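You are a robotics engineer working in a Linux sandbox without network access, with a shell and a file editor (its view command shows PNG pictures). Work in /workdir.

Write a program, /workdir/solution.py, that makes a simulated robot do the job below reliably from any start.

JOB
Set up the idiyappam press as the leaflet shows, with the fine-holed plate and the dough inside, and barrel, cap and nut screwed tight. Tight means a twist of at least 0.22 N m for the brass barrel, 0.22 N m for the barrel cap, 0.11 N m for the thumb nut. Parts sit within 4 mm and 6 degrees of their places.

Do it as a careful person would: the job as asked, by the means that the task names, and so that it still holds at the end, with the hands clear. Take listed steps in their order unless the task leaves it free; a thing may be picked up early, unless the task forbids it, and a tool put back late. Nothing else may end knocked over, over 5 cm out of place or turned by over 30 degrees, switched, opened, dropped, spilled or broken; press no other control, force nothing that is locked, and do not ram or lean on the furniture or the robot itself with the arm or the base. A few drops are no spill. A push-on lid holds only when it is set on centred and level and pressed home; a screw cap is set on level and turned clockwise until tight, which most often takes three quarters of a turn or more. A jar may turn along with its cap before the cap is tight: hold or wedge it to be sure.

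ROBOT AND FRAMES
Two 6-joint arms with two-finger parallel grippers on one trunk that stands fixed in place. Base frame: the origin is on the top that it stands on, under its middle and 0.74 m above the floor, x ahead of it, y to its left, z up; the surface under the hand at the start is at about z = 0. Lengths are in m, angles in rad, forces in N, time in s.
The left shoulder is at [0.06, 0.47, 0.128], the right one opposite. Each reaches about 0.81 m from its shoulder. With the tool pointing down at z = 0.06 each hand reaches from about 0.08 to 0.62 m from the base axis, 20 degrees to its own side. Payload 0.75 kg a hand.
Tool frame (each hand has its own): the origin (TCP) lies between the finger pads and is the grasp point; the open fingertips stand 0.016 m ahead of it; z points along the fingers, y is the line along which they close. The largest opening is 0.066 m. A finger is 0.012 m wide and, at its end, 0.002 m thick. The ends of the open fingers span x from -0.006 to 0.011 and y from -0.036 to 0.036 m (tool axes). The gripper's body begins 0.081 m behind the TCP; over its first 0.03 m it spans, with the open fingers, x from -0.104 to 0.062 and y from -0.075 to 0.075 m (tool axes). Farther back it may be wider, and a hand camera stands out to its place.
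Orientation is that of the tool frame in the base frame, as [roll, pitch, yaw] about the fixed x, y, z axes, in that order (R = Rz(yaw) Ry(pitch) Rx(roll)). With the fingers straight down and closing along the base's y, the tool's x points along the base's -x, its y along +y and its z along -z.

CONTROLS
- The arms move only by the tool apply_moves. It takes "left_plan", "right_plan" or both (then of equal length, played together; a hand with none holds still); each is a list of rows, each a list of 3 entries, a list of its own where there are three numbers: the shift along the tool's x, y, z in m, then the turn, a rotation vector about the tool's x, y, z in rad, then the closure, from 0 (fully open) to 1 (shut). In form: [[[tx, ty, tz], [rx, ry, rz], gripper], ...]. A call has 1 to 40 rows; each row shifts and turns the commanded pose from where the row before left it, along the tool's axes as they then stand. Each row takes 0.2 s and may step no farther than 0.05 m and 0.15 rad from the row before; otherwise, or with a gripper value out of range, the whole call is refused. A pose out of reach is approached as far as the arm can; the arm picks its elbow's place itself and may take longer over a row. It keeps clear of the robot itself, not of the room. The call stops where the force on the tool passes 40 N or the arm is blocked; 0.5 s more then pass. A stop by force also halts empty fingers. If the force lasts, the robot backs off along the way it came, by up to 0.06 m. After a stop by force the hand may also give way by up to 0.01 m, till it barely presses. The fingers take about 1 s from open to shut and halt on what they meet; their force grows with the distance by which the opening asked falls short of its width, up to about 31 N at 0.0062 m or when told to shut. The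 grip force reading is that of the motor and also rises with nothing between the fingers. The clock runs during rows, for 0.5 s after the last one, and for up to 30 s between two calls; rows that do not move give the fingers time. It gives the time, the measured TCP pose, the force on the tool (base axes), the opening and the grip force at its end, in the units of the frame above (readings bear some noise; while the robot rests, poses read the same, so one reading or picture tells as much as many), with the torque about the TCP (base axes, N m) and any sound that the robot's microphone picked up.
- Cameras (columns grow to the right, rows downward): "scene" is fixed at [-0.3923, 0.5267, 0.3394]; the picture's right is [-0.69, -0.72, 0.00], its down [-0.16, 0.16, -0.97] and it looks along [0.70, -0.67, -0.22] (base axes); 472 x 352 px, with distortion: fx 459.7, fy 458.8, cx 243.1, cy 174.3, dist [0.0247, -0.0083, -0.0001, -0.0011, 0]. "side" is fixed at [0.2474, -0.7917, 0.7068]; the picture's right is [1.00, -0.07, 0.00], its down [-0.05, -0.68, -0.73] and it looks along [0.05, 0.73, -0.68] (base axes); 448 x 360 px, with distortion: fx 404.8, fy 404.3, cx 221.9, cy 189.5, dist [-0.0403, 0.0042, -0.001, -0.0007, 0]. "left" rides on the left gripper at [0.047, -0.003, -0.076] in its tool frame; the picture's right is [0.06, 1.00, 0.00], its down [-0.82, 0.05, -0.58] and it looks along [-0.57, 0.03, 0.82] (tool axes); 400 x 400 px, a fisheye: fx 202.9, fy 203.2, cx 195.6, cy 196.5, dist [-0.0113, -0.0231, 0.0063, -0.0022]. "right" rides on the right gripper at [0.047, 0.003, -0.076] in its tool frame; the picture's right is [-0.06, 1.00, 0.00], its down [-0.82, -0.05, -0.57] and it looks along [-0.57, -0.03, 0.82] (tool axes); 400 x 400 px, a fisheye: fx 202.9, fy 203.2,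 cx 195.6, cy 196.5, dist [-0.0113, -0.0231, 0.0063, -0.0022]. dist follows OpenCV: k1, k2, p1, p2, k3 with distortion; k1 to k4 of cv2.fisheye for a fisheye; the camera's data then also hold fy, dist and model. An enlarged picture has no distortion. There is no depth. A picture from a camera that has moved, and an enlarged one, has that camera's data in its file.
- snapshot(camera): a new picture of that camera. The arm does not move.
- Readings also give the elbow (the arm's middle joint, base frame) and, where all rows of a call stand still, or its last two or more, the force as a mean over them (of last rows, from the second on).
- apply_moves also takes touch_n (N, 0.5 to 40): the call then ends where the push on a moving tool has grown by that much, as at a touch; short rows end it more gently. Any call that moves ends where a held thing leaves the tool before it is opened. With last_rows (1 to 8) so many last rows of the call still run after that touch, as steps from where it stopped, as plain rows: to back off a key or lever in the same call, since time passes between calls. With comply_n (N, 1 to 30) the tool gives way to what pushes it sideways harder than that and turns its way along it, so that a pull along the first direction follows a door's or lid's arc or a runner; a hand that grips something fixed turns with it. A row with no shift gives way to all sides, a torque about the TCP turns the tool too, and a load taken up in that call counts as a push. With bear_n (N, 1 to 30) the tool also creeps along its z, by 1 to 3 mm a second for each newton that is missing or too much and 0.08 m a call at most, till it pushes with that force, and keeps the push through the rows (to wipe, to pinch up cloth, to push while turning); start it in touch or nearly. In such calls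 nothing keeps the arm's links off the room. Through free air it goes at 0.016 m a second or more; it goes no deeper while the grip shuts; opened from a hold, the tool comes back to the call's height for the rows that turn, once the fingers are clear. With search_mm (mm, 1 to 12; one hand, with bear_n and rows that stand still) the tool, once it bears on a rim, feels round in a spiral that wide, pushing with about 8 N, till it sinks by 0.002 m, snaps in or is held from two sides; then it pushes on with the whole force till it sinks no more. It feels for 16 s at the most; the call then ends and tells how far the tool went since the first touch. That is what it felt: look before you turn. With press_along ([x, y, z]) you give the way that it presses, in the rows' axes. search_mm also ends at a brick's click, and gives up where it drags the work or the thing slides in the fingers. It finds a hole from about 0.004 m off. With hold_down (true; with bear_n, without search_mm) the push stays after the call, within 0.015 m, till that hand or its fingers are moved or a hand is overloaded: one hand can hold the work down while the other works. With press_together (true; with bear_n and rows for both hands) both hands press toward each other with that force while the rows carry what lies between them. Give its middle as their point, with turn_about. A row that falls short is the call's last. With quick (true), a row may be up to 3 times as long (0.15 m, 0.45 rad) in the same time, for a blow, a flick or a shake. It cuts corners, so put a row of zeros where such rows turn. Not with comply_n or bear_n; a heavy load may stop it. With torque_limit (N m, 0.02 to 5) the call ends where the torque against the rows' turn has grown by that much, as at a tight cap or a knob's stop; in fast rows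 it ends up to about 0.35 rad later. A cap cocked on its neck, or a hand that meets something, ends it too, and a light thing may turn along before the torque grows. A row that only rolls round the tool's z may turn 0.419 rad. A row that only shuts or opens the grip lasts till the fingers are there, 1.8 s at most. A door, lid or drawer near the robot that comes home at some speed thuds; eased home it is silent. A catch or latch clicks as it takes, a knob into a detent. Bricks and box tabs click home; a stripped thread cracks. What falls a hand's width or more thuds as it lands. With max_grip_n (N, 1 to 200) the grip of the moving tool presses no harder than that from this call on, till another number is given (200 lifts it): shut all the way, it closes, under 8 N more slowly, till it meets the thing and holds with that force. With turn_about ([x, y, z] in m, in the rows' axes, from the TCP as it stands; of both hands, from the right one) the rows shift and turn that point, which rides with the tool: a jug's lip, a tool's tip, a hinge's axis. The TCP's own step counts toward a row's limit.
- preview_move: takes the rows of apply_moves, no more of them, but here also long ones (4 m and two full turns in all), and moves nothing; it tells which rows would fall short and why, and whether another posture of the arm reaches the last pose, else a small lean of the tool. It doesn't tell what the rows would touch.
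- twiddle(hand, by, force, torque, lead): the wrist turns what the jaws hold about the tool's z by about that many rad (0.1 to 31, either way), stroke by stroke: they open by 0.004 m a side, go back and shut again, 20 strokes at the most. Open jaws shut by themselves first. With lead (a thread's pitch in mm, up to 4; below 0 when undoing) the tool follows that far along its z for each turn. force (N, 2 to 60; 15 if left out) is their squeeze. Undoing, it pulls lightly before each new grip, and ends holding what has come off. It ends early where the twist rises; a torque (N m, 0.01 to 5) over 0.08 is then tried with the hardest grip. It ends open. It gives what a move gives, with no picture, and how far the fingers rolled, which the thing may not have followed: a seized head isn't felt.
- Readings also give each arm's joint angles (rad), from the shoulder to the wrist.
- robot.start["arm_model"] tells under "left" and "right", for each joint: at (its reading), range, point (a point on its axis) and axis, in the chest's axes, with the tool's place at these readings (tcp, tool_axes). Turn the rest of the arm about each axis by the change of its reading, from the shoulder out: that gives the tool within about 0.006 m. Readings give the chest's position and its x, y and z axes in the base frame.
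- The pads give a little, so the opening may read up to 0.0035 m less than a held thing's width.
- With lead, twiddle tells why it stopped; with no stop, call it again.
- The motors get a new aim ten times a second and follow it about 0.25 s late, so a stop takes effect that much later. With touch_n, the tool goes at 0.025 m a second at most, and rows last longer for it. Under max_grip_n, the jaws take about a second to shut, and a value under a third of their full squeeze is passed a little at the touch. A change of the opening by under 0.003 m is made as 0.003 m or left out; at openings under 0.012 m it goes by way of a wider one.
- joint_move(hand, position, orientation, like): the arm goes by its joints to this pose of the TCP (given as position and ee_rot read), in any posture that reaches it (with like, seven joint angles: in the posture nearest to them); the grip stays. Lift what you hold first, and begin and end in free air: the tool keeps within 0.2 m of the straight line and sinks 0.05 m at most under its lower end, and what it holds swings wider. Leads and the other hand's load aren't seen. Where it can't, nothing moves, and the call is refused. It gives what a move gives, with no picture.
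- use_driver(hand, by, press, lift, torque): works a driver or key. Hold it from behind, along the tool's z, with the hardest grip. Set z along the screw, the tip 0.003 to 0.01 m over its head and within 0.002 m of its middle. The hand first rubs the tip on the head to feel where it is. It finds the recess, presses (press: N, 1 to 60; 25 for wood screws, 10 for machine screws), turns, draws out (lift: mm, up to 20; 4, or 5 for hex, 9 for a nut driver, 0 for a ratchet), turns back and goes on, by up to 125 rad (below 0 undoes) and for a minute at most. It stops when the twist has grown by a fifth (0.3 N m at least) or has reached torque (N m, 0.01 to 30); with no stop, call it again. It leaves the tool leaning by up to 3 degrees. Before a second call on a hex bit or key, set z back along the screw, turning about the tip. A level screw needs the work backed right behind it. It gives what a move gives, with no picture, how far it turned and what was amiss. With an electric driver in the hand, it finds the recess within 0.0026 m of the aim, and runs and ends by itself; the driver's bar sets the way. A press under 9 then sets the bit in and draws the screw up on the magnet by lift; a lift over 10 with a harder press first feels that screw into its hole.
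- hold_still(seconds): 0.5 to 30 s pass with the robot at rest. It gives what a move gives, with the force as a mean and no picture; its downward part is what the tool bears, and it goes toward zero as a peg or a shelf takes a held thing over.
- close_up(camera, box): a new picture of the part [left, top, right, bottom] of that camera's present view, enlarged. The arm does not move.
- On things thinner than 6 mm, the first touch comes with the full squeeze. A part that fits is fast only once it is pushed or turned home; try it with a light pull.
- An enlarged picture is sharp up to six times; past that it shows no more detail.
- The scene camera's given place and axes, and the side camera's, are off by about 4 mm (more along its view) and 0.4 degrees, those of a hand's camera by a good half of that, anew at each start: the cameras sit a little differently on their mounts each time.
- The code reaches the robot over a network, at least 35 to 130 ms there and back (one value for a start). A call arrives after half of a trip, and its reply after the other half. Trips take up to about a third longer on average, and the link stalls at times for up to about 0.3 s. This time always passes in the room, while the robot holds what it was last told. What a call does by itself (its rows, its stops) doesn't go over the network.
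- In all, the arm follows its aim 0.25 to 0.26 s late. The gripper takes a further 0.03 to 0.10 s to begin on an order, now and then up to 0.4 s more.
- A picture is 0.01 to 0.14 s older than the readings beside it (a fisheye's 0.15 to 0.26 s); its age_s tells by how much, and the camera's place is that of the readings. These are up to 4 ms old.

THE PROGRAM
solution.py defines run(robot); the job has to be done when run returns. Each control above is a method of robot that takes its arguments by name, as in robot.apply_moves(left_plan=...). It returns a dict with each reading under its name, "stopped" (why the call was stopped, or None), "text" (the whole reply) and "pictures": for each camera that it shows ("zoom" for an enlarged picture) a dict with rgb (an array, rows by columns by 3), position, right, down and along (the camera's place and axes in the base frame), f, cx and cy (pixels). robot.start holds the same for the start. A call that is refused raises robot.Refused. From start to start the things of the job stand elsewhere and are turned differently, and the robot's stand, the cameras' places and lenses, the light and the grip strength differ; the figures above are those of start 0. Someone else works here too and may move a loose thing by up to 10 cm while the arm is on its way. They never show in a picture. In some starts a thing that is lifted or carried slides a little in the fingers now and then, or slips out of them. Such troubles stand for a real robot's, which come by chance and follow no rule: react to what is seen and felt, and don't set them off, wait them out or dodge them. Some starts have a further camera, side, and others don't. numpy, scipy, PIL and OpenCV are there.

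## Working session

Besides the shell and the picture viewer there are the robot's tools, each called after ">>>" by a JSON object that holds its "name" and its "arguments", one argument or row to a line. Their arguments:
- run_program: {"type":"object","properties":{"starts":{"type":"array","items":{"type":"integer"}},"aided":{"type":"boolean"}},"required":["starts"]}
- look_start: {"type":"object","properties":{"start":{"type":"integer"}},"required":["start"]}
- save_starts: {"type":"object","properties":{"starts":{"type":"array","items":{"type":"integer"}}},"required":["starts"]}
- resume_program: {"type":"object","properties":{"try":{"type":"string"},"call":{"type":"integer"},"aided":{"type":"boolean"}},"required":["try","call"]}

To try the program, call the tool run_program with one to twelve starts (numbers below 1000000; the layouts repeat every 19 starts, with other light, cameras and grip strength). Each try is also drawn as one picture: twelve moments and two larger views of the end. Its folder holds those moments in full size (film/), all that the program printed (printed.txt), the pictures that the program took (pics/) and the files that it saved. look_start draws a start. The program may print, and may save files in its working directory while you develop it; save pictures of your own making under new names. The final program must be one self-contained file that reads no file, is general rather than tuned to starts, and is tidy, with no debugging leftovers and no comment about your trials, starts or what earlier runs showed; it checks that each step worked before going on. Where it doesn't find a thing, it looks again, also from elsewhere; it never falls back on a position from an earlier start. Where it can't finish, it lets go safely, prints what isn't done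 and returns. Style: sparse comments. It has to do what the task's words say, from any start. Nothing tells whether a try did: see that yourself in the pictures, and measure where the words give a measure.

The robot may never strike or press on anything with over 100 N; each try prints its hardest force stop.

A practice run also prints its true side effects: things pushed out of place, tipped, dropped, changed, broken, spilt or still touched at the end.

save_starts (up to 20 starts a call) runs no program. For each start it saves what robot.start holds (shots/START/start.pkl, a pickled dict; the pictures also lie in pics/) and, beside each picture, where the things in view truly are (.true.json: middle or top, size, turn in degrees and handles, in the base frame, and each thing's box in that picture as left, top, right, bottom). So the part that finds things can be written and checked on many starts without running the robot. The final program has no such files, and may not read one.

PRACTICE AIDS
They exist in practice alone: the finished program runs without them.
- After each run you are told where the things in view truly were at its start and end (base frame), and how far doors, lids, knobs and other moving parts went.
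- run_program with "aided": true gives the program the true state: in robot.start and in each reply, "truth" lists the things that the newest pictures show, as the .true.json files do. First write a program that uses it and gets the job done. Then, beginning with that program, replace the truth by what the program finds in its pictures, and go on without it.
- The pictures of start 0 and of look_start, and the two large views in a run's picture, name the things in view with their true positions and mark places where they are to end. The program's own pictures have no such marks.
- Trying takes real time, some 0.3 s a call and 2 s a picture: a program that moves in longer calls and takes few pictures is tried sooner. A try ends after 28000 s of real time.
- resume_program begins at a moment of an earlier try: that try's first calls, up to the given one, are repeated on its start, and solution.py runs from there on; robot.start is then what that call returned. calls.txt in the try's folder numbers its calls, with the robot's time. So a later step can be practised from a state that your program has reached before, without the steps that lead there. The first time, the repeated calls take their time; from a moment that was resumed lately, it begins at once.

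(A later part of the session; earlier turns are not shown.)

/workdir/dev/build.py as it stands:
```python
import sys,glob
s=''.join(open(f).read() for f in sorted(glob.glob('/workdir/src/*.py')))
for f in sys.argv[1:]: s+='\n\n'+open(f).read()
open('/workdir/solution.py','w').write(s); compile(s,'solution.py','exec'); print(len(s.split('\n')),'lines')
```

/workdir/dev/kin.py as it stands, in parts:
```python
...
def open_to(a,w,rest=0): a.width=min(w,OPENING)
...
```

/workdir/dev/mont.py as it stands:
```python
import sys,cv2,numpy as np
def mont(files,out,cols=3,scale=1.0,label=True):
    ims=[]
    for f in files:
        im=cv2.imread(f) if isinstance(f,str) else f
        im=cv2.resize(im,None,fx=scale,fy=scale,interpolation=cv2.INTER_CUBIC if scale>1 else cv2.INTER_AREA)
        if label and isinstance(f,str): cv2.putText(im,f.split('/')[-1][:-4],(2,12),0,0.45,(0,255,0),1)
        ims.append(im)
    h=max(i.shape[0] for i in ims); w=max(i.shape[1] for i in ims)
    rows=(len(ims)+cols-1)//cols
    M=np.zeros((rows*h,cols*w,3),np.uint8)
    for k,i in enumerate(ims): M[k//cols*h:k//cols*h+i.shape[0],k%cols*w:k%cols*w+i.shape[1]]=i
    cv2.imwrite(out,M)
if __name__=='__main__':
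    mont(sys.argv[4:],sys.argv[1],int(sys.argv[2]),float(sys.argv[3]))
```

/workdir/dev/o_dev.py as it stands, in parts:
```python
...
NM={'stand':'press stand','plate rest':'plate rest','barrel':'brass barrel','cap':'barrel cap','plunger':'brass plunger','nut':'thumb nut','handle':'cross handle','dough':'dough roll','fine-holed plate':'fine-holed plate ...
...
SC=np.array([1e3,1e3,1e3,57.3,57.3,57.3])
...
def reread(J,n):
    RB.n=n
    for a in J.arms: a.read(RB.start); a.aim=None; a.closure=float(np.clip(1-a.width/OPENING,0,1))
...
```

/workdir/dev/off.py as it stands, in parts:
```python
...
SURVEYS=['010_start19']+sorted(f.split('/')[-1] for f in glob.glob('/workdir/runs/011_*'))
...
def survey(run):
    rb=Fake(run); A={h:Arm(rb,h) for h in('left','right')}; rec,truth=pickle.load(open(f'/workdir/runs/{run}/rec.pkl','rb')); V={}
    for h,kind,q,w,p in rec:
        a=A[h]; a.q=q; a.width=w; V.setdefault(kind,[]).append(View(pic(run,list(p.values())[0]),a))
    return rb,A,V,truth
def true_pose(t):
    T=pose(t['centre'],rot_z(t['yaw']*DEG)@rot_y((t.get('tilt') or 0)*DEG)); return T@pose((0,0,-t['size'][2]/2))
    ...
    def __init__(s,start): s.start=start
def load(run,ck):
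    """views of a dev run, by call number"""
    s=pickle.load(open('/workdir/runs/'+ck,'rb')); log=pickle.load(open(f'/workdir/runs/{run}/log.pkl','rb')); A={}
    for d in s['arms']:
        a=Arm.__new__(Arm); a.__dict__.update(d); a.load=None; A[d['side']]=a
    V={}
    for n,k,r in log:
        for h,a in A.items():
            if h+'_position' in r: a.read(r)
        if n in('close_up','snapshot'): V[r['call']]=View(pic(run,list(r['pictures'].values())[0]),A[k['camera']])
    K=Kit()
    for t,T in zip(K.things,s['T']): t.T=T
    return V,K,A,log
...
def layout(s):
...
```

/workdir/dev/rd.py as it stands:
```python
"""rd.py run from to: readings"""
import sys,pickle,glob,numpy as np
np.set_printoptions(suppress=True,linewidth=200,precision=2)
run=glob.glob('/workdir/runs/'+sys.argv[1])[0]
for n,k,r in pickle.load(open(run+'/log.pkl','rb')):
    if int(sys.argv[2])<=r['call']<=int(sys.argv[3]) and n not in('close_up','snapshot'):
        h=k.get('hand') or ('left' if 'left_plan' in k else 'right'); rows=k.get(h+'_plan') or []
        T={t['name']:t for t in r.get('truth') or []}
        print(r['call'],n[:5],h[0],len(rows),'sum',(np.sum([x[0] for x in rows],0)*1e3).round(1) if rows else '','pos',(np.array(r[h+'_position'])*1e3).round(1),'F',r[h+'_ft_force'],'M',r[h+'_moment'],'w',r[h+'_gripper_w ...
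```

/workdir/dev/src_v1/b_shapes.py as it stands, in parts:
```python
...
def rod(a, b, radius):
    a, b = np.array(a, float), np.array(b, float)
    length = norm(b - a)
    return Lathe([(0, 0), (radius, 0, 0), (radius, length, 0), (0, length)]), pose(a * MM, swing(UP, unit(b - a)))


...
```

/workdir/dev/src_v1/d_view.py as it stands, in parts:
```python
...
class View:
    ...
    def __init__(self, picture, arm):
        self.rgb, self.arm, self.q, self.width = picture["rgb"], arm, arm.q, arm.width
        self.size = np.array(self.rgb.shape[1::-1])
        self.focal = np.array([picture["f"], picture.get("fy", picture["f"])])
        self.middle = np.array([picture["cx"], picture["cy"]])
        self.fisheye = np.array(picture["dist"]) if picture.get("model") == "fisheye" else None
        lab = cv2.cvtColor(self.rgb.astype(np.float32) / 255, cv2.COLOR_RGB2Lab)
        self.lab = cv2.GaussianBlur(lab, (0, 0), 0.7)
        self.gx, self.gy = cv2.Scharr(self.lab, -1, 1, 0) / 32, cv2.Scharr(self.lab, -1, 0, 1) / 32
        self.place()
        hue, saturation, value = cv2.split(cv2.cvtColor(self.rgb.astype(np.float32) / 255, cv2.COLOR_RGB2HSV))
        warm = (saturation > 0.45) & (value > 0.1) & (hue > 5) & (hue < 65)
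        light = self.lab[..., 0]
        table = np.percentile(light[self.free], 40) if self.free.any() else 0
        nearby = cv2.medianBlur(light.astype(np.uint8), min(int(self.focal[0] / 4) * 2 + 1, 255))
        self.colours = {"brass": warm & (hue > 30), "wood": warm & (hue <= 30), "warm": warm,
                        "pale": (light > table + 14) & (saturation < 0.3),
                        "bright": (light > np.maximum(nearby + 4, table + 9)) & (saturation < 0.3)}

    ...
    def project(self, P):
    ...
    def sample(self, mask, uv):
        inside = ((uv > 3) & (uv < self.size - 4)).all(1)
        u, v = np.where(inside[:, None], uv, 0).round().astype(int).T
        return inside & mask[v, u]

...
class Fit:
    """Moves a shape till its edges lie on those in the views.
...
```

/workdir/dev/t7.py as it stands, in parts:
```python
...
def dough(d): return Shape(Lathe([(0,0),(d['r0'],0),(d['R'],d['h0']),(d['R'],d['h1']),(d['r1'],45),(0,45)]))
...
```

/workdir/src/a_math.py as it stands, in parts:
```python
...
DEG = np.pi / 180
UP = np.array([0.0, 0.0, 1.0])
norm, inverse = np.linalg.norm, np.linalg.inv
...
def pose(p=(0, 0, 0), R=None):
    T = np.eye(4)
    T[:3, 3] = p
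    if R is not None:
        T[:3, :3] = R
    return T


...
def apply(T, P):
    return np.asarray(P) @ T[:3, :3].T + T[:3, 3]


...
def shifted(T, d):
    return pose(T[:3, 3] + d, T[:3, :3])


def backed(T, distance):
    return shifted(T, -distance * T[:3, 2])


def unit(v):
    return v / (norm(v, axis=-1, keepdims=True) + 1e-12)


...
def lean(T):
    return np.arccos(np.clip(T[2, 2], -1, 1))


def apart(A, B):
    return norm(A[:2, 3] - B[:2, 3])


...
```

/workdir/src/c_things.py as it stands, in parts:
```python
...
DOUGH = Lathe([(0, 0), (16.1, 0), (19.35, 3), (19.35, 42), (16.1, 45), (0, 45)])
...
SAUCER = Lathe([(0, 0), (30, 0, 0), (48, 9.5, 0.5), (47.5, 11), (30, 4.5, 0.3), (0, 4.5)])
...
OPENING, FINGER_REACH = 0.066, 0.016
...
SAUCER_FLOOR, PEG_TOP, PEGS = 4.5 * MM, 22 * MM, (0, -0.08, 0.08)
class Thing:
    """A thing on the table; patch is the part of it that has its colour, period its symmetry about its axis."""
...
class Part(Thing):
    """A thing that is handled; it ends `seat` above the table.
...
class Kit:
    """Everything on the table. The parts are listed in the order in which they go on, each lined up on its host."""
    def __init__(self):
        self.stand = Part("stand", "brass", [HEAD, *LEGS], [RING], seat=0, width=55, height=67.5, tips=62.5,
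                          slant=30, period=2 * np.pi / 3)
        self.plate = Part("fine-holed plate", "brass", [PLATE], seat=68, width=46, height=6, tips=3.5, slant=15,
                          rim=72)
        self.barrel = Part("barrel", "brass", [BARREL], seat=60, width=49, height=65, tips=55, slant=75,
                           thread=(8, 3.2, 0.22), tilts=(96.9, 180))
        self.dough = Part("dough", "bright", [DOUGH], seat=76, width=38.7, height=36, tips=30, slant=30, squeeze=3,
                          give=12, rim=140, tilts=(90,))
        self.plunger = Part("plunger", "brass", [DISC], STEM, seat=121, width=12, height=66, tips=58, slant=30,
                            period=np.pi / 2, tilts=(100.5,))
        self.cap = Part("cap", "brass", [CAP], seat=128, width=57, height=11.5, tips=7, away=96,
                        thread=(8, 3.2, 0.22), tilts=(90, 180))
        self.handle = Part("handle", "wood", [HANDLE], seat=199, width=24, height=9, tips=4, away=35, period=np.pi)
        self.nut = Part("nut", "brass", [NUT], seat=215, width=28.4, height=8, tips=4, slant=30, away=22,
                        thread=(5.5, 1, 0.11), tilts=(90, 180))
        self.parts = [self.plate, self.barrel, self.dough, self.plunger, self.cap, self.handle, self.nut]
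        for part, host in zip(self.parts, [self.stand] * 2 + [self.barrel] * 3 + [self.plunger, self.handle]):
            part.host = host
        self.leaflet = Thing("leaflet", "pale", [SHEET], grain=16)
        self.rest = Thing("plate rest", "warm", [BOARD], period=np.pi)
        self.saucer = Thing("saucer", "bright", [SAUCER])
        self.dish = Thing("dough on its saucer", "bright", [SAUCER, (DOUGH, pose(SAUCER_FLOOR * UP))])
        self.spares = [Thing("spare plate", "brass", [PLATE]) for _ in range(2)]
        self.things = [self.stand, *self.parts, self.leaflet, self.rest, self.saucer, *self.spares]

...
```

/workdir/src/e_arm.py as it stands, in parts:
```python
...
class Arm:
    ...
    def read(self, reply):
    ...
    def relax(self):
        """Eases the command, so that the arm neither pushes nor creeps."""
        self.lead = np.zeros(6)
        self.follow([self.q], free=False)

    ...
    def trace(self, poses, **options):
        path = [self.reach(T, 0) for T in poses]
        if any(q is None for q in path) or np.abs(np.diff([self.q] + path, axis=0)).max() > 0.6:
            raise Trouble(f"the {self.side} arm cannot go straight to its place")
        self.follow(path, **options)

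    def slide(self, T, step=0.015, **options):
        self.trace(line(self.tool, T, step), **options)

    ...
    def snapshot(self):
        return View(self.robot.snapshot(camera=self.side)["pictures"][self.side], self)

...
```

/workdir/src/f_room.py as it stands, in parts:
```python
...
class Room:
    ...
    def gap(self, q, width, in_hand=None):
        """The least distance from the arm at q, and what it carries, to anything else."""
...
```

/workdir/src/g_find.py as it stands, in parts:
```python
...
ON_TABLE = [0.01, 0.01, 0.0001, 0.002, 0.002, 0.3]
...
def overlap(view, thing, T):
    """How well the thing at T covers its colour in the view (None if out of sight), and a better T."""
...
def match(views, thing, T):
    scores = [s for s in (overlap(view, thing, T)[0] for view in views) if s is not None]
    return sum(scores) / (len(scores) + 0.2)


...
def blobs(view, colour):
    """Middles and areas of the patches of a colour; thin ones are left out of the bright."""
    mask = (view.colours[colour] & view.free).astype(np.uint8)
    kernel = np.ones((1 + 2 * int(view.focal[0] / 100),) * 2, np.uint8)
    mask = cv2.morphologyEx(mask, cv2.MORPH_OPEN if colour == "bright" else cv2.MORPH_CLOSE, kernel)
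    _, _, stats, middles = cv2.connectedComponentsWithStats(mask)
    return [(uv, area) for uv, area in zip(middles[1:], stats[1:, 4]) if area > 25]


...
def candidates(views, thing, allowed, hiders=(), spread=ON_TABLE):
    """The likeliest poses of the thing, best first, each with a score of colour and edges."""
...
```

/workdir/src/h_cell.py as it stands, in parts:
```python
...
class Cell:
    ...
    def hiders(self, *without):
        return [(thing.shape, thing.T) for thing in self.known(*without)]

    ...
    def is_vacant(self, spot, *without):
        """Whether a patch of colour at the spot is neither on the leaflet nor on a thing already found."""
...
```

View /tmp/m.png

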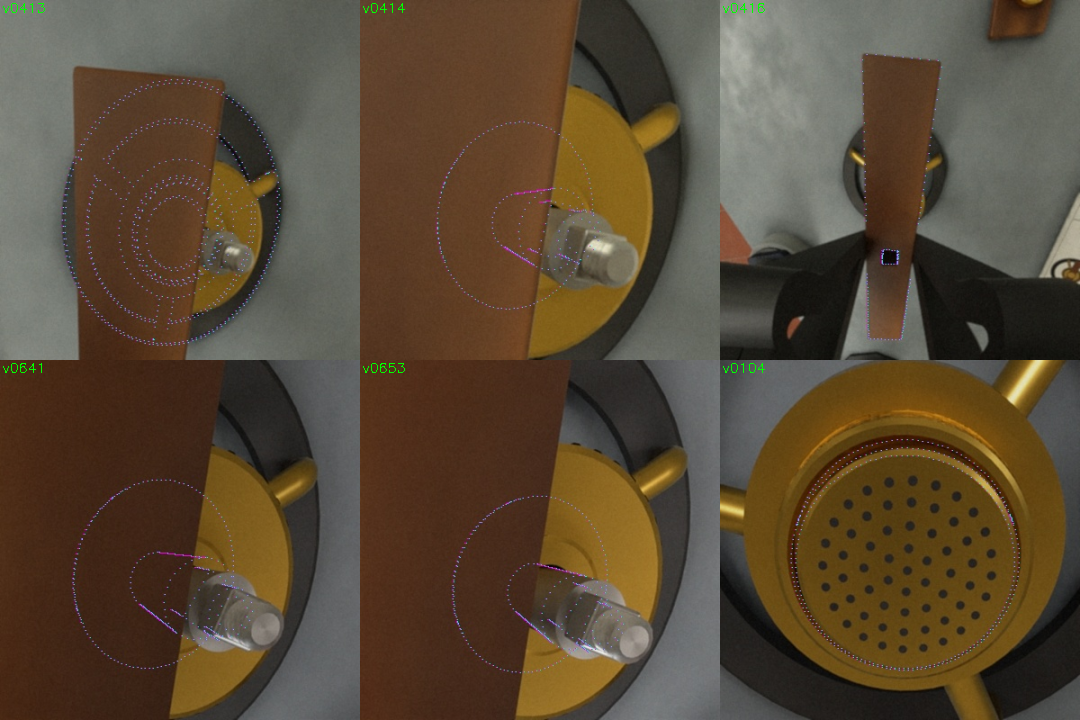

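```bash
cd /workdir && python3 - <<'E'
import pickle
L=pickle.load(open('runs/042_start1/log.pkl','rb')); last=None
for n,k,r in L:
    T={t['name']:t for t in r.get('truth') or []}
    if 'brass plunger' in T and r['call']>255:
        z=T['brass plunger']['centre'][2]
        if z!=last and z<0.176: print(f"{r['call']}:{z*1e3:.0f}/{r['left_ft_force'][2] if 'left_ft_force' in r else ''}",end=' ')
        last=z
print([t for t in L[230][2]['truth'] if 'dough' in t['name']])
print([t for t in L[700][2]['truth'] if 'dough' in t['name']])
E
ls runs/042_start1 | grep -v "^v0\|^ck_"; python3 dev/lg.py 042_start3 297 333;  python3 dev/rd.py 042_start3 313 322 'brass plunger'
```

```text
258:173/1.8 423:172/4.3 424:167/7.3 425:163/8.4 426:171/-4.9 427:172/3.1 435:170/4.9 436:165/6.4 437:162/12.0 438:170/-5.5 439:171/2.3 448:170/4.4 449:167/4.6 450:162/9.4 451:170/-3.2 452:171/3.0 464:170/4.5 465:165/4.1 466:162/9.4 467:170/-3.8 468:171/3.1 476:170/2.8 477:167/3.2 478:170/-4.3 479:171/-3.9 529:170/3.7 530:165/5.7 531:162/9.8 532:170/-4.1 533:171/2.3 542:165/7.2 543:162/9.6 544:170/-4.7 545:171/3.2 555:170/3.9 556:167/4.1 557:170/-4.3 558:171/2.7 566:169/1.7 567:165/5.0 568:162/10.6 569:170/-4.4 570:171/3.3 581:169/2.6 582:163/8.7 583:161/12.5 584:169/-4.6 585:170/-3.5 639:166/4.8 640:161/12.2 641:170/-3.6 656:167/5.0 657:170/-4.2 [{'name': 'dough roll', 'centre': [0.232, 0.106, 0.143], 'size': [0.039, 0.039, 0.045], 'yaw': -139.0, 'tilt': 0, 'foot_top_z': [0.12, 0.165]}]
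[{'name': 'dough roll', 'centre': [0.232, 0.105, 0.097], 'size': [0.039, 0.039, 0.045], 'yaw': -128.0, 'tilt': 0, 'foot_top_z': [0.074, 0.119]}]
calls.txt
film
film.png
log.pkl
log.txt
pics
printed.txt
solution.py
# 042_start3
297 494 fit dough q0.84 d [0. -0.5 -0.5 0.3 0.7 -0. ] at [191.4 12.1 75.7] L0.8 err [1.9 -1. -0.8]
297 494 -> is_seated True
297 494 -> mount true [0.19, 0.013, 0.099] yaw -33.0 tilt 0
297 494 == mount plunger: ck_297
297 494 mount plunger
297 494 place_stand
297 494 hop plunger right tilt 30 None
297 494 pick right plunger [-2 -6 71]L150
301 503 fit plunger q0.81 d [0.5 -0.7 0. -0.1 0. -0.2] at [48.5 -142.1 0. ] L0.1 err [0.5 1. -0.5]
303 505 fit plunger q0.83 d [-0.4 -0.1 0.5 -0. -0.1 0.8] at [48.1 -142.2 0.5] L0.1 err [0. 0.9 -0. ]
305 506 fit plunger q0.70 d [0.6 0.3 0.2 0.1 -0. -1.5] at [48.7 -141.9 0.7] L0.1 err [0.6 1.1 0.2]
307 509 close_on right plunger
308 510 -> close_on w11.2
310 512 fit plunger q0.75 d [0.1 -0.3 -0.2 -0.4 0.1 0.4] at [49.5 -143.7 36.7] L0.8 err [0.5 1.1 0.2]
310 512 put_on right plunger
312 515 fit plunger q0.69 d [0.1 -0. 0. 0. -0. 0.1] at [187.2 -36.5 150.2] L0.3 err [1.1 -1.2 0.7]
313 515 fit stand q0.65 d [0.1 0.1 -0.8 -0.3 -0.2 -0.1] at [191.5 12.7 -0.4] L0.3 err [1.5 -1.1 0.1]
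314 515 fit barrel q0.74 d [0.2 -0.9 0.3 0.1 0.2 -0.1] at [191.4 12.1 60.3] L0.1 err [1.3 -1.7 0.3]
316 518 fit plunger q0.69 d [0. 0. 0. 0. -0. -0.9] at [188.8 11.4 145.3] L0.5 err [2.1 -1.2 0.8]
319 521 insert right plunger [191 12 121]L0
319 521 lower right [191 12 120]L0
321 524 -> lower False left [0. 3. 18.5 0.7 -0. -0. ]
321 524 -> insert False
324 527 fit plunger q0.80 d [0.5 -1.2 -0. -1. -0.4 1.4] at [189.4 -34.3 148.2] L1.0 err [1.2 -1.4 0.6]
325 527 fit stand q0.66 d [0.2 -0.1 0.2 0. 0. -0.1] at [191.7 12.6 -0.2] L0.3 err [1.6 -1.2 0.3]
326 527 fit barrel q0.73 d [0.2 0.5 -0.1 -0.1 -0.1 -0.1] at [191.7 12.5 60.4] L0.3 err [1.7 -1.2 0.4]
328 530 fit plunger q0.81 d [-0.1 0. -0.3 0. 0. 0.1] at [191.9 11.2 145.6] L0.2 err [1.7 -0.9 0.1]
330 532 insert right plunger [191 13 121]L0
330 532 lower right [191 13 120]L0
332 535 -> lower False left [-1. 3.5 18.5 0.5 0.2 0. ]
332 535 -> insert False
315 apply r 5 sum [33.  24.  25.1] pos [189.5   9.7 215.6] F [-4.3, -6.8, -5.2] M [0.1, -0.04, -0.05] w 0.0112 g 32.4 None ([0.187, 0.013, 0.197], -41.0, 1)
317 apply r 1 sum [-0.7  2.  -1.4] pos [191.2   9.3 216.3] F [-3.7, -6.4, -4.6] M [0.09, -0.08, -0.06] w 0.0112 g 32.9 None ([0.189, 0.013, 0.198], -41.0, 0)
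318 apply r 1 sum [ 0.3  0.2 -0.3] pos [191.7   9.1 216.6] F [-3.3, -5.9, -3.9] M [0.05, -0.1, -0.1] w 0.0112 g 32.8 None ([0.189, 0.013, 0.198], -40.0, 0)
319 apply r 1 sum [ 0.5 -0.3  0.2] pos [192.2   9.9 217.6] F [-3.3, -4.5, -3.7] M [0.1, -0.01, -0.06] w 0.0112 g 32.4 None ([0.19, 0.013, 0.199], -40.0, 0)
320 apply r 5 sum [-1.2 -2.8  1.5] pos [192.7  10.5 211.7] F [3.1, 5.3, -0.3] M [-0.17, -0.02, 0.07] w 0.0112 g 33.2 None ([0.191, 0.014, 0.193], -40.0, 0)
321 apply r 5 sum [-4.  -0.5  8.3] pos [191.6  12.2 209. ] F [-0.1, 0.6, 4.1] M [0.02, -0.09, -0.07] w 0.0112 g 32.3 None ([0.19, 0.015, 0.191], -41.0, 0)
322 apply r 3 sum [ 12.2   2.2 -18.3] pos [191.7  12.6 221.2] F [-1.3, -3.3, -5.1] M [0.11, -0.02, -0.04] w 0.0112 g 33.0 None ([0.19, 0.016, 0.203], -41.0, 0)
```

```bash
cd /workdir && python3 dev/lg.py 042_start3 333 370 | grep "lower\|fit plun\|fit barr"; python3 dev/rd.py 042_start3 329 333 'brass plunger'; python3 dev/rd.py 042_start3 341 343 'brass plunger';  python3 dev/rd.py 042_start3 353 355 'brass plunger'; python3 dev/rd.py 042_start3 367 369 'brass plunger'; python3 dev/lg.py 042_start3 475 490 | grep "lower\|fit plun\|fit barr"; python3 dev/rd.py 042_start3 478 486 'brass plunger'
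```

```text
335 538 fit plunger q0.76 d [1.1 -1.7 0.1 -1.5 -0.9 -0.6] at [186.6 -34.1 151.9] L1.8 err [0.8 -0.7 0.3]
337 538 fit barrel q0.74 d [-0. 0.2 0.3 -0.1 0. -0.1] at [191.7 12.1 60.6] L0.2 err [1.6 -1.6 0.6]
339 541 fit plunger q0.75 d [0.1 0.1 0.2 0. -0.1 0. ] at [191.3 11.7 148.8] L0.2 err [1.4 -1.1 0.3]
340 542 lower right [192 12 121]L0
343 547 -> lower False left [-1.4 3.5 17.8 1.4 0.4 -0.4]
346 550 fit plunger q0.80 d [0.8 -1.7 0.4 -1.5 -0.7 -1.6] at [188.3 -34.1 154.5] L1.6 err [1.5 -0.9 1. ]
348 550 fit barrel q0.71 d [-0. -0.6 0. -0.5 0. -0.5] at [191.7 12.1 60.4] L0.6 err [1.6 -1.3 0.4]
350 553 fit plunger q0.73 d [0.1 -0. 0.1 0. -0. 0.3] at [190.6 10.9 148. ] L0.1 err [1.8 -1.1 0.5]
352 554 lower right [191 12 120]L0
355 560 -> lower False left [0.2 2.7 17.8 1.2 0.1 -0.4]
358 563 fit plunger q0.80 d [0.4 -1.3 0. -1.1 -0.4 -0.9] at [189.6 -33.5 149.5] L1.3 err [1.3 -1.3 1. ]
360 563 fit barrel q0.70 d [0.1 0. -0.4 -0.2 -0. -0.3] at [191.7 11.8 60.3] L0.7 err [1.7 -1.6 0.3]
362 566 fit plunger q0.79 d [0. 0. 0. 0. -0. -0.1] at [189.4 11.6 147.6] L0.1 err [1.3 -1.4 0.1]
367 570 lower right [191 14 120]L0
369 573 -> lower False left [-0.3 1.9 19.9 0.6 0.4 -0. ]
329 apply r 1 sum [ 0.2 -0.8 -0.4] pos [192.4  10.  216.8] F [-3.0, -7.0, -4.2] M [0.08, -0.12, -0.05] w 0.0112 g 32.6 None ([0.19, 0.014, 0.199], -43.0, 0)
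330 apply r 1 sum [ 1.3 -0.4 -2.1] pos [191.8   9.7 217.9] F [-1.0, -5.4, -4.4] M [0.11, -0.07, -0.06] w 0.0112 g 33.4 None ([0.19, 0.013, 0.2], -43.0, 0)
331 apply r 5 sum [-6.1 -1.  10.4] pos [192.5  11.4 213.9] F [0.2, 0.6, -0.6] M [-0.14, 0.0, 0.06] w 0.0112 g 32.8 None ([0.19, 0.015, 0.196], -43.0, 0)
332 apply r 6 sum [-3.5 -0.3  5.8] pos [191.1  13.  209.3] F [1.2, 0.0, 7.8] M [-0.29, 0.1, 0.08] w 0.0112 g 33.0 None ([0.189, 0.016, 0.191], -44.0, 1)
333 apply r 3 sum [ 13.7   1.6 -18.4] pos [189.9  13.3 216.9] F [-1.7, -2.0, -5.4] M [0.11, 0.03, -0.03] w 0.0112 g 33.1 None ([0.188, 0.016, 0.199], -44.0, 1)
341 apply r 5 sum [-4.2  0.3  5.2] pos [193.4  10.1 212.9] F [1.2, 1.8, 0.1] M [-0.15, -0.04, 0.07] w 0.0112 g 32.8 None ([0.191, 0.014, 0.195], -44.0, 0)
342 apply r 6 sum [-3.2 -0.9  6.1] pos [193.4  10.2 208.4] F [0.9, -0.8, 5.6] M [-0.25, 0.03, 0.07] w 0.0112 g 33.3 None ([0.191, 0.014, 0.191], -44.0, 1)
343 apply r 7 sum [-3.7 -0.8  6.2] pos [191.9  11.2 208. ] F [0.7, -0.9, 11.2] M [-0.07, 0.14, 0.0] w 0.0112 g 33.2 None ([0.19, 0.015, 0.191], -46.0, 0)
353 apply r 5 sum [-6.  -2.4  7.9] pos [192.8   9.2 212.7] F [0.8, 0.5, 1.3] M [-0.13, 0.03, 0.1] w 0.0112 g 32.9 None ([0.19, 0.013, 0.195], -44.0, 0)
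354 apply r 6 sum [-3.7 -0.4  5.7] pos [192.4  10.2 207.4] F [1.9, -1.4, 4.8] M [-0.27, 0.0, 0.08] w 0.0112 g 33.0 None ([0.19, 0.014, 0.19], -44.0, 1)
355 apply r 7 sum [-4.3  0.1  5.5] pos [191.9  10.4 207. ] F [0.6, -3.3, 12.3] M [-0.36, 0.18, 0.11] w 0.0112 g 33.2 None ([0.19, 0.014, 0.19], -45.0, 0)
367 apply r 1 sum [-0.5 -1.7  0.7] pos [191.6  11.3 216.1] F [0.9, 2.1, 0.7] M [-0.14, 0.03, 0.06] w 0.0112 g 33.3 None ([0.189, 0.015, 0.199], -43.0, 0)
368 apply r 5 sum [-4.2  1.1  4.9] pos [191.2  11.7 211.8] F [0.7, 0.3, 0.4] M [-0.15, 0.01, 0.09] w 0.0112 g 32.7 None ([0.189, 0.016, 0.195], -43.0, 0)
369 apply r 6 sum [-4.5  0.2  5.2] pos [192.   11.9 208.6] F [1.9, -2.3, 8.6] M [-0.36, 0.18, 0.14] w 0.0112 g 32.6 None ([0.189, 0.016, 0.192], -43.0, 1)
475 776 fit plunger q0.64 d [0. -0. 0.2 -0. -0. 0.7] at [190.6 11. 145.3] L0.4 err [1.7 -1.6 0.8]
481 782 lower right [191 12 120]L0
485 789 -> lower True left [0.7 0.6 2.6 0.4 -0.2 0.4]
489 792 fit barrel q0.77 d [-0.1 0.7 -0.1 0.1 0. 0. ] at [191.3 12.4 60.3] L0.0 err [1.3 -1.4 0.3]
490 792 fit plunger q0.77 d [0.6 0.4 0.6 0. -0. -6.3] at [191.9 12.5 121.7] L0.0 err [1.9 -1.5 1.2]
478 apply r 1 sum [-0.5 -0.7 -0.4] pos [190.7  10.  215.6] F [3.8, 5.8, -2.0] M [0.06, -0.06, -0.05] w 0.0112 g 33.0 None ([0.189, 0.013, 0.197], -66.0, 0)
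479 apply r 1 sum [ 0.4  0.4 -0.6] pos [190.6   9.9 215.7] F [2.2, 5.2, -2.5] M [0.06, -0.05, -0.06] w 0.0112 g 33.0 None ([0.189, 0.013, 0.198], -66.0, 0)
480 apply r 1 sum [ 0.3  0.8 -0.6] pos [190.3  10.4 216.2] F [2.7, 6.9, -0.1] M [-0.09, -0.07, 0.02] w 0.0112 g 32.9 None ([0.189, 0.014, 0.198], -66.0, 0)
481 apply r 1 sum [ 0.2  0.8 -1.8] pos [190.9   9.9 216.5] F [2.2, 5.3, -2.5] M [0.05, -0.12, -0.08] w 0.0112 g 32.9 None ([0.19, 0.013, 0.198], -66.0, 0)
482 apply r 5 sum [-6.9  0.5 13.1] pos [190.8  10.3 211.8] F [1.6, 4.7, 0.2] M [-0.13, 0.0, 0.08] w 0.0112 g 33.2 None ([0.19, 0.014, 0.194], -66.0, 0)
483 apply r 6 sum [-5.5 -0.  11.2] pos [191.   10.  205.9] F [0.1, 1.1, 0.4] M [-0.09, 0.08, 0.02] w 0.0112 g 32.9 None ([0.19, 0.014, 0.188], -66.0, 0)
484 apply r 6 sum [-2.9 -1.1  6.1] pos [191.3   9.9 198.4] F [0.4, 1.3, 1.9] M [-0.11, 0.06, 0.03] w 0.0112 g 33.0 None ([0.19, 0.014, 0.18], -66.0, 1)
485 apply r 6 sum [-3.4 -0.4  5.9] pos [191.2   9.8 192.6] F [-0.1, -0.2, 0.6] M [0.03, 0.02, 0.03] w 0.0112 g 33.0 None ([0.19, 0.013, 0.174], -66.0, 0)
486 apply r 2 sum [0. 0. 0.] pos [191.2   9.8 192.4] F [0.1, -0.1, 1.5] M [-0.06, -0.01, 0.01] w 0.034 g 0.1 None ([0.19, 0.014, 0.173], -66.0, 0)
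```

```bash
cd /workdir && python3 dev/lg.py 042_start3 370 410 | cut -c1-170
```

```text
# 042_start3
370 574 x the plunger does not go down to its place
370 574 x the plunger does not go down to its place
370 574 == recover: ck_370
370 574 recover plunger
370 574 free_hands
371 575 set_aside right
372 576 put_down right [49 -142 1]L0 [-2 -6 71]L150
374 580 fit plunger q0.82 d [0.2 0.1 -0.2 0. -0.1 0. ] at [51.1 -140.2 42.4] L0.7 err [-0.3 0.3 -0.1]
378 586 fit plunger q0.74 d [1.2 2.5 -0.6 -0. 0.1 0.1] at [49.9 -139.4 0.1] L0.1 err [-0.2 0.6 -0.4]
379 587 take_stock
397 624 find_press (.,.,.,.)
397 624 -> find_press True
397 624 -> take_stock stand [1 -1 1] fine-ho [2 -1 0] barrel [1 -1 1] dough [1 -1 -1] plunger [0 2 -1] cap [-3 -5 0] handle [0 -1 0] nut [1 0 -1] leaflet [3 -7 -1] plate 
400 638 fit plunger q0.29 d [0.8 0.9 14.4 -7.9 1.1 9. ] at [192.1 14.1 136. ] L8.0 err [142.6 161.4 135. ]
401 638 fit plunger q0.33 d [0.9 5.1 11.1 -3.6 0.7 -15.9] at [192.3 18.3 140.6] L3.6 err [143.4 161.4 140. ]
402 638 fit plunger q0.36 d [0.9 6.7 2.8 1.5 0.8 5.1] at [192.3 19.9 140.3] L1.7 err [143.1 158.5 139.8]
402 638 == mount plunger: ck_402
402 638 mount plunger
402 638 place_stand
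402 638 hop plunger right tilt 30 None
402 638 pick right plunger [5 -5 71]L150
406 648 fit plunger q0.80 d [-0.1 -1.3 0.4 -0.1 -0.1 -31.3] at [49.9 -139.6 0.4] L0.1 err [-0.1 0.5 -0.1]
408 650 fit plunger q0.77 d [0.2 -0.3 -0.1 0.1 -0.1 -0.5] at [50.2 -139.8 0.3] L0.1 err [0. 0.2 -0.2]
408 650 x the right arm cannot go straight to its place
408 650 x the right arm cannot go straight to its place
408 650 == recover: ck_408
408 650 recover plunger
408 650 free_hands
410 653 take_stock
```

```bash
cd /workdir && cat > dev/t46.py <<'E'
exec(open('/workdir/dev/off.py').read())
import itertools
ims=[]
for run,ck in (('042_start1','ck_85.pkl'),('042_start18','ck_86.pkl')):
    V,K,A,log=load(run,run+'/'+ck)
    tr={t['name']:t for n,k,r in log[:90] for t in r.get('truth') or []}
    T=true_pose(tr['steel saucer']); T[2,3]=0
    views=[v for n,v in V.items() if n<86 and v.fisheye is not None]
    print(run,len(views),[None if (o:=overlap(v,K.dish,T)[0]) is None else round(float(o),2) for v in views])
    f=Fit([v for v in views if overlap(v,K.dish,T)[0] is not None],K.dish.shape,T,ON_TABLE); print('q',f.quality,'match',match(views,K.dish,f.T))
    print([(round(s,2),X[:2,3]) for s,X in candidates(views,K.dish,lambda s:True)])
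    for v in [v for v in views if overlap(v,K.dish,T)[0] is not None][:3]:
        u=v.project(apply(T,K.dish.shape.middle)[None])[0].astype(int); im=v.rgb[:,:,::-1].copy(); m=im.copy(); m[v.colours['bright']]=(255,0,255)
        for x in (im,m):
            x=cv2.copyMakeBorder(x,60,60,60,60,0); ims.append(cv2.resize(x[u[1]:u[1]+120,u[0]:u[0]+120],None,fx=1.7,fy=1.7))
mont(ims,'/tmp/m.png',6)
E
python3 dev/t46.py
```

```text
042_start1 18 [0.5, 0.39, 0.51, 0.44, None, None, None, None, None, 0.39, 0.63, 0.59, 0.59, None, None, None, None, None]
q 0.6344362809216471 match 0.5100420115154414
[(np.float64(0.42), array([ 0.56, -0.19])), (np.float64(0.4), array([ 0.02, -0.32])), (np.float64(0.39), array([-0.  , -0.18])), (np.float64(0.39), array([ 0.01, -0.32])), (np.float64(0.35), array([ 0.11, -0.75]))]
042_start18 18 [0.66, 0.44, 0.6, 0.54, None, None, None, None, None, 0.6, 0.69, 0.61, 0.64, 0.31, None, None, None, None]
q 0.60380967715743 match 0.5508909892685745
[(np.float64(0.38), array([ 0.15, -0.78])), (np.float64(0.37), array([ 0.13, -0.78])), (np.float64(0.37), array([-0.  , -0.17])), (np.float64(0.37), array([ 0.02, -0.32])), (np.float64(0.37), array([-0.  , -0.17]))]
```

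View /tmp/m.png

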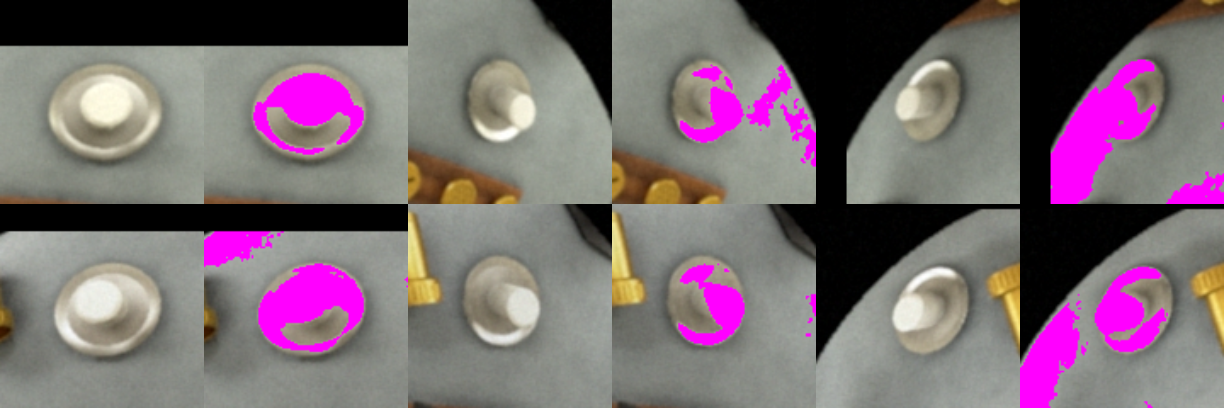

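```bash
cd /workdir && cat > dev/sv.py <<'E'
"""survey views with true poses, from dev runs"""
exec(open('/workdir/dev/off.py').read())
def surveys(runs):
    for run in runs:
        if run.startswith('01'):
            rb,A,V,tr=survey(run); yield run,[v for k in V for v in V[k] if v.fisheye is not None],tr; continue
        cks=sorted((int(f.split('_')[-1][:-4]),f) for f in glob.glob(f'/workdir/runs/{run}/ck_*.pkl')); n,ck=cks[1]
        V,K,A,log=load(run,run+'/'+ck.split('/')[-1]); tr={}
        for _,k,r in log[:n]:
            for t in r.get('truth') or []: tr.setdefault(t['name'],t)
        yield run,[v for m,v in V.items() if m<n and v.fisheye is not None],tr
ALL=SURVEYS+['039_start0']+sorted(f.split('/')[-1] for f in glob.glob('/workdir/runs/042_*'))
E
cat > dev/t47.py <<'E'
exec(open('/workdir/dev/sv.py').read())
K=Kit()
for run,views,tr in surveys(ALL):
    T=true_pose(tr['dough roll']); out=[]
    for v in views:
        top=v.project(apply(T,[(0,0,0.045)])); 
        if not v.sample(v.free,top)[0]: continue
        L=v.lab[...,0]; nearby=cv2.medianBlur(L.astype(np.uint8),101); u,w=top[0].astype(int)
        e=unit((v.eye-T[:3,3])*[1,1,0]); a,b=v.project((T[:3,3]+e*0.0193+0.025*UP)[None])[0].astype(int)
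        out.append(f'{L[w,u]:.0f}/{L[b,a]:.0f}/{nearby[w,u]}/{np.percentile(L[v.free],40):.0f}')
    print(run,' '.join(out[:9]))
E
python3 dev/t47.py
```

```text
010_start19 96/43/61/54 89/33/53/49 91/56/52/51
011_start20 96/51/61/56 84/51/57/49
011_start22 82/46/48/50
011_start23 93/64/50/51 57/86/51/49 47/83/46/45
011_start24 92/86/62/49
011_start26 99/90/65/62 100/68/67/63
011_start29 88/53/59/47
011_start30 88/46/51/49
011_start34 87/35/49/48
011_start37 88/88/59/56 91/65/62/57
039_start0 100/65/68/63 91/62/60/53 98/67/68/60 99/70/69/60
042_start1 98/81/62/62 95/62/58/59 90/62/51/49 91/65/56/53 91/73/57/58 99/61/60/62 95/62/63/53 87/65/55/49
042_start18 93/54/61/56 88/60/56/57 93/73/58/55 94/89/59/58 92/76/57/58 99/56/65/60 95/54/62/58 90/67/60/57
042_start3 82/50/45/44 77/51/46/42 90/57/49/50
042_start5 93/52/70/52 91/59/36/49 93/65/45/53 90/60/66/54 94/51/71/53
```

```bash
cd /workdir && python3 - <<'E'
p='src/d_view.py'; s=open(p).read()
s=s.replace('''                        "bright": (light > np.maximum(nearby + 4, table + 9)) & (saturation < 0.3)}''',
'''                        "steel": (light > np.maximum(nearby + 4, table + 9)) & (saturation < 0.3),
                        "white": (light > np.maximum(nearby + 17, table + 24)) & (saturation < 0.3)}''')
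open(p,'w').write(s)
p='src/c_things.py'; s=open(p).read()
s=s.replace('Part("dough", "bright"','Part("dough", "white"').replace('Thing("saucer", "bright"','Thing("saucer", "steel"')
s=s.replace('''Thing("dough on its saucer", "bright", [SAUCER, (DOUGH, pose(SAUCER_FLOOR * UP))])''',
'''Thing("dough on its saucer", "white", [rod((0, 0, 48), (0, 0, 49), 17)],
                          [SAUCER, (DOUGH, pose(SAUCER_FLOOR * UP))])''')
open(p,'w').write(s)
p='src/g_find.py'; s=open(p).read()
s=s.replace('thin ones are left out of the bright.','thin glints are left out.').replace('cv2.MORPH_OPEN if colour == "bright" else','cv2.MORPH_OPEN if colour in ("steel", "white") else')
open(p,'w').write(s)
E
cat > dev/t48.py <<'E'
exec(open('/workdir/dev/sv.py').read())
for run,views,tr in surveys(ALL):
    J=layout(0); K=J.kit
    for t in K.things: t.T=true_pose(tr[NM[t.name]]) if NM.get(t.name) in tr else None
    T=K.saucer.T; K.dough.T=K.saucer.T=None; out=[]
    for th in (K.dish,K.dough):
        c=candidates(views,th,lambda s:J.is_vacant(s,th),J.hiders())
        out.append(' '.join(f'{s:.2f}({apart(X,T)*1e3:.0f},{lean(X)/DEG:.0f})' for s,X in c[:4]))
    print(run,' | '.join(out))
E
python3 dev/t48.py
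```

```text
bash:  6257 Killed                     python3 dev/t48.py
```

```bash
cd /workdir && python3 - <<'E'
p='dev/off.py'; s=open(p).read()
s=s.replace("def load(run,ck):","def load(run,ck,want=lambda n,kind:True):").replace("if n in('close_up','snapshot'): V","if n in('close_up','snapshot') and want(r['call'],n): V")
open(p,'w').write(s)
p='dev/sv.py'; s=open(p).read()
s=s.replace("ck.split('/')[-1]); tr={}","ck.split('/')[-1],lambda m,kind:m<n and kind=='snapshot'); tr={}")
open(p,'w').write(s)
E
python3 dev/t48.py
```

```text
010_start19 0.56(13,0) 0.56(13,0) 0.56(13,0) | 0.43(11,0) 0.40(14,90) 0.39(37,90) 0.36(36,90)
011_start20 0.53(21,0) 0.53(21,0) 0.27(449,0) 0.24(321,0) | 0.49(17,0) 0.36(324,0) 0.32(311,0) 0.35(335,90)
011_start22 0.58(14,0) 0.58(14,0) 0.24(551,0) 0.22(396,0) | 0.32(410,0) 0.35(35,90) 0.35(44,90) 0.33(42,90)
011_start23 0.44(17,0) 0.44(17,0) 0.43(26,0) | 0.43(17,0) 0.43(17,0) 0.45(22,90) 0.45(35,90)
011_start24 0.51(26,0) | 0.48(25,0) 0.36(45,90) 0.35(3,90) 0.35(4,90)
011_start26 0.48(6,0) 0.17(453,0) 0.17(454,0) 0.16(552,0) | 0.41(15,0) 0.36(31,90) 0.35(36,90) 0.34(574,90)
011_start29 0.54(9,0) | 0.53(11,0) 0.43(11,90) 0.42(37,90)
011_start30 0.66(27,0) | 0.56(25,0) 0.38(48,90) 0.37(10,90)
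011_start34 0.57(18,0) 0.23(378,0) 0.16(496,0) | 0.51(18,0) 0.35(26,90) 0.35(46,90)
011_start37 0.51(9,0) 0.51(9,0) 0.19(420,0) 0.19(424,0) | 0.48(9,0) 0.38(21,90) 0.36(419,90) 0.35(33,90)
039_start0 0.62(1,0) 0.61(1,0) 0.61(1,0) 0.61(1,0) | 0.49(2,0) 0.40(22,90) 0.39(28,90) 0.38(25,90)
042_start1 0.66(3,0) 0.65(2,0) 0.24(485,0) 0.24(421,0) | 0.52(3,0) 0.34(25,90) 0.31(23,90) 0.23(407,90)
042_start18 0.63(4,0) 0.63(3,0) 0.62(2,0) 0.28(954,0) | 0.49(4,0) 0.40(26,90) 0.40(26,90) 0.26(945,90)
042_start3 0.60(5,0) 0.60(5,0) 0.60(5,0) 0.25(538,0) | 0.44(5,0) 0.44(5,0) 0.34(30,90) 0.34(30,90)
042_start5 0.53(7,0) 0.53(7,0) 0.17(164,0) 0.14(328,0) | 0.33(54,90) 0.33(29,90) 0.33(22,90) 0.26(1,90)
```

```bash
cd /workdir && cat > dev/o_t.py <<'E'
RESUME='/workdir/runs/042_start18/ck_86.pkl'
def go(J):
    reread(J,95); arm=J.arms[1]; stand=J.kit.stand; arm.closure=1.0
    start=arm.tool; aim=shifted(start,0.009*UP); goal=shifted(start,np.array([-0.053,-0.054,0]))
    for k in range(22):
        left=gap(goal,arm.tool)[:3]*[1,1,0]
        if norm(left)<0.003: break
        if k: aim=shifted(aim,left*min(0.8,0.008/norm(left)))
        try: arm.trace([aim],free=False)
        except Trouble as e: print(e); break
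        r=arm.reply; RB.snapshot(camera='scene'); t=RB.truth['press stand']
        print(k,(gap(aim,start)*SC)[:3].round(),(gap(arm.tool,start)*SC).round(),r['right_ft_force'],round(arm.width*1e3,1),t['centre'],t['yaw'],t['tilt'])
    arm.relax(); arm.open_to(OPENING,rest=1); arm.slide(backed(arm.tool,0.06))
E
python3 dev/build.py dev/o_dev.py dev/o_t.py
```

```text
1847 lines
```

>>> {"name": "resume_program", "arguments": {
  "try": "042_start18",
  "call": 95,
  "aided": true
}}

```text
start 18: the program ran to its end; ended at 247 s after 26 calls; force stops 0; side effects: none; picture: runs/043_start18/film.png
truly, at the start (base frame, m): press stand middle [0.39, -0.024, 0.036], turned -55.0 degrees; fine-holed plate middle [0.434, 0.298, 0.026], turned -89.0 degrees; dough roll middle [0.276, 0.32, 0.027], turned -111.0 degrees; brass plunger middle [0.158, -0.037, 0.053], turned 67.0 degrees; cross handle middle [0.395, -0.316, 0.008], turned 89.0 degrees; brass barrel middle [0.261, 0.197, 0.029], turned -164.0 degrees; barrel cap middle [0.192, -0.242, 0.012], turned 115.0 degrees; thumb nut middle [0.467, -0.172, 0.01], turned -89.0 degrees; slotted plate middle [0.435, 0.218, 0.026], turned -59.0 degrees; leaflet middle [0.641, -0.019, 0.133], turned -86.0 degrees; plate rest middle [0.434, 0.298, 0.011], turned -89.0 degrees; steel saucer middle [0.276, 0.32, 0.006], turned -111.0 degrees; star plate middle [0.432, 0.378, 0.026], turned -89.0 degrees
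truly, at the end (base frame, m): press stand middle [0.339, -0.078, 0.036], turned -53.0 degrees; fine-holed plate middle [0.434, 0.298, 0.026], turned -89.0 degrees; dough roll middle [0.276, 0.32, 0.027], turned -111.0 degrees; brass plunger middle [0.158, -0.037, 0.053], turned 67.0 degrees; cross handle middle [0.395, -0.316, 0.008], turned 89.0 degrees; brass barrel middle [0.261, 0.197, 0.029], turned -164.0 degrees; barrel cap middle [0.192, -0.242, 0.012], turned 115.0 degrees; thumb nut middle [0.467, -0.172, 0.01], turned -89.0 degrees; star plate middle [0.432, 0.378, 0.026], turned -89.0 degrees; steel saucer middle [0.276, 0.32, 0.006], turned -111.0 degrees; leaflet middle [0.641, -0.019, 0.133], turned -86.0 degrees; plate rest middle [0.434, 0.298, 0.011], turned -89.0 degrees; slotted plate middle [0.435, 0.218, 0.026], turned -59.0 degrees; steel canister middle [0.69, 0.62, 0.068], turned -76.0 degrees
0 [0. 0. 9.] [-2. -3.  0. -1.  1. -0.] [-0.6, 0.2, -10.5] 54.4 [0.388, -0.028, 0.036] -55.0 0
1 [-6. -6.  9.] [-5. -6.  0. -0.  0. -1.] [9.2, 12.6, -7.4] 54.4 [0.386, -0.03, 0.036] -55.0 0
2 [-11. -11.   9.] [-10. -12.   0.  -1.   0.  -0.] [9.8, 12.4, -6.1] 54.2 [0.38, -0.036, 0.036] -54.0 0
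3 [-17. -17.   9.] [-17. -19.   0.  -1.   0.  -0.] [9.8, 12.3, -6.9] 54.1 [0.374, -0.042, 0.036] -53.0 0
4 [-23. -22.   9.] [-22. -24.   1.  -1.   0.  -0.] [10.7, 11.5, -7.5] 53.9 [0.369, -0.047, 0.036] -52.0 0
5 [-29. -28.   9.] [-27. -30.   1.  -1.   0.  -0.] [10.2, 11.4, -6.9] 53.9 [0.363, -0.053, 0.036] -52.0 0
6 [-34. -33.   9.] [-32. -36.   1.  -1.   0.  -0.] [9.6, 10.7, -6.7] 53.9 [0.358, -0.059, 0.036] -52.0 0
7 [-40. -39.   9.] [-39. -42.   1.  -1.   0.  -1.] [9.1, 9.9, -7.3] 53.9 [0.352, -0.065, 0.036] -52.0 0
8 [-47. -44.   9.] [-43. -47.   1.  -0.   0.  -1.] [9.7, 10.2, -6.0] 53.9 [0.348, -0.07, 0.036] -52.0 0
9 [-53. -48.   9.] [-49. -52.   1.  -1.   0.  -1.] [9.3, 10.0, -6.2] 53.9 [0.342, -0.075, 0.036] -52.0 0
10 [-57. -50.   9.] [-51. -54.   1.  -1.   0.  -1.] [8.9, 9.3, -8.9] 53.9 [0.34, -0.077, 0.036] -53.0 0
```

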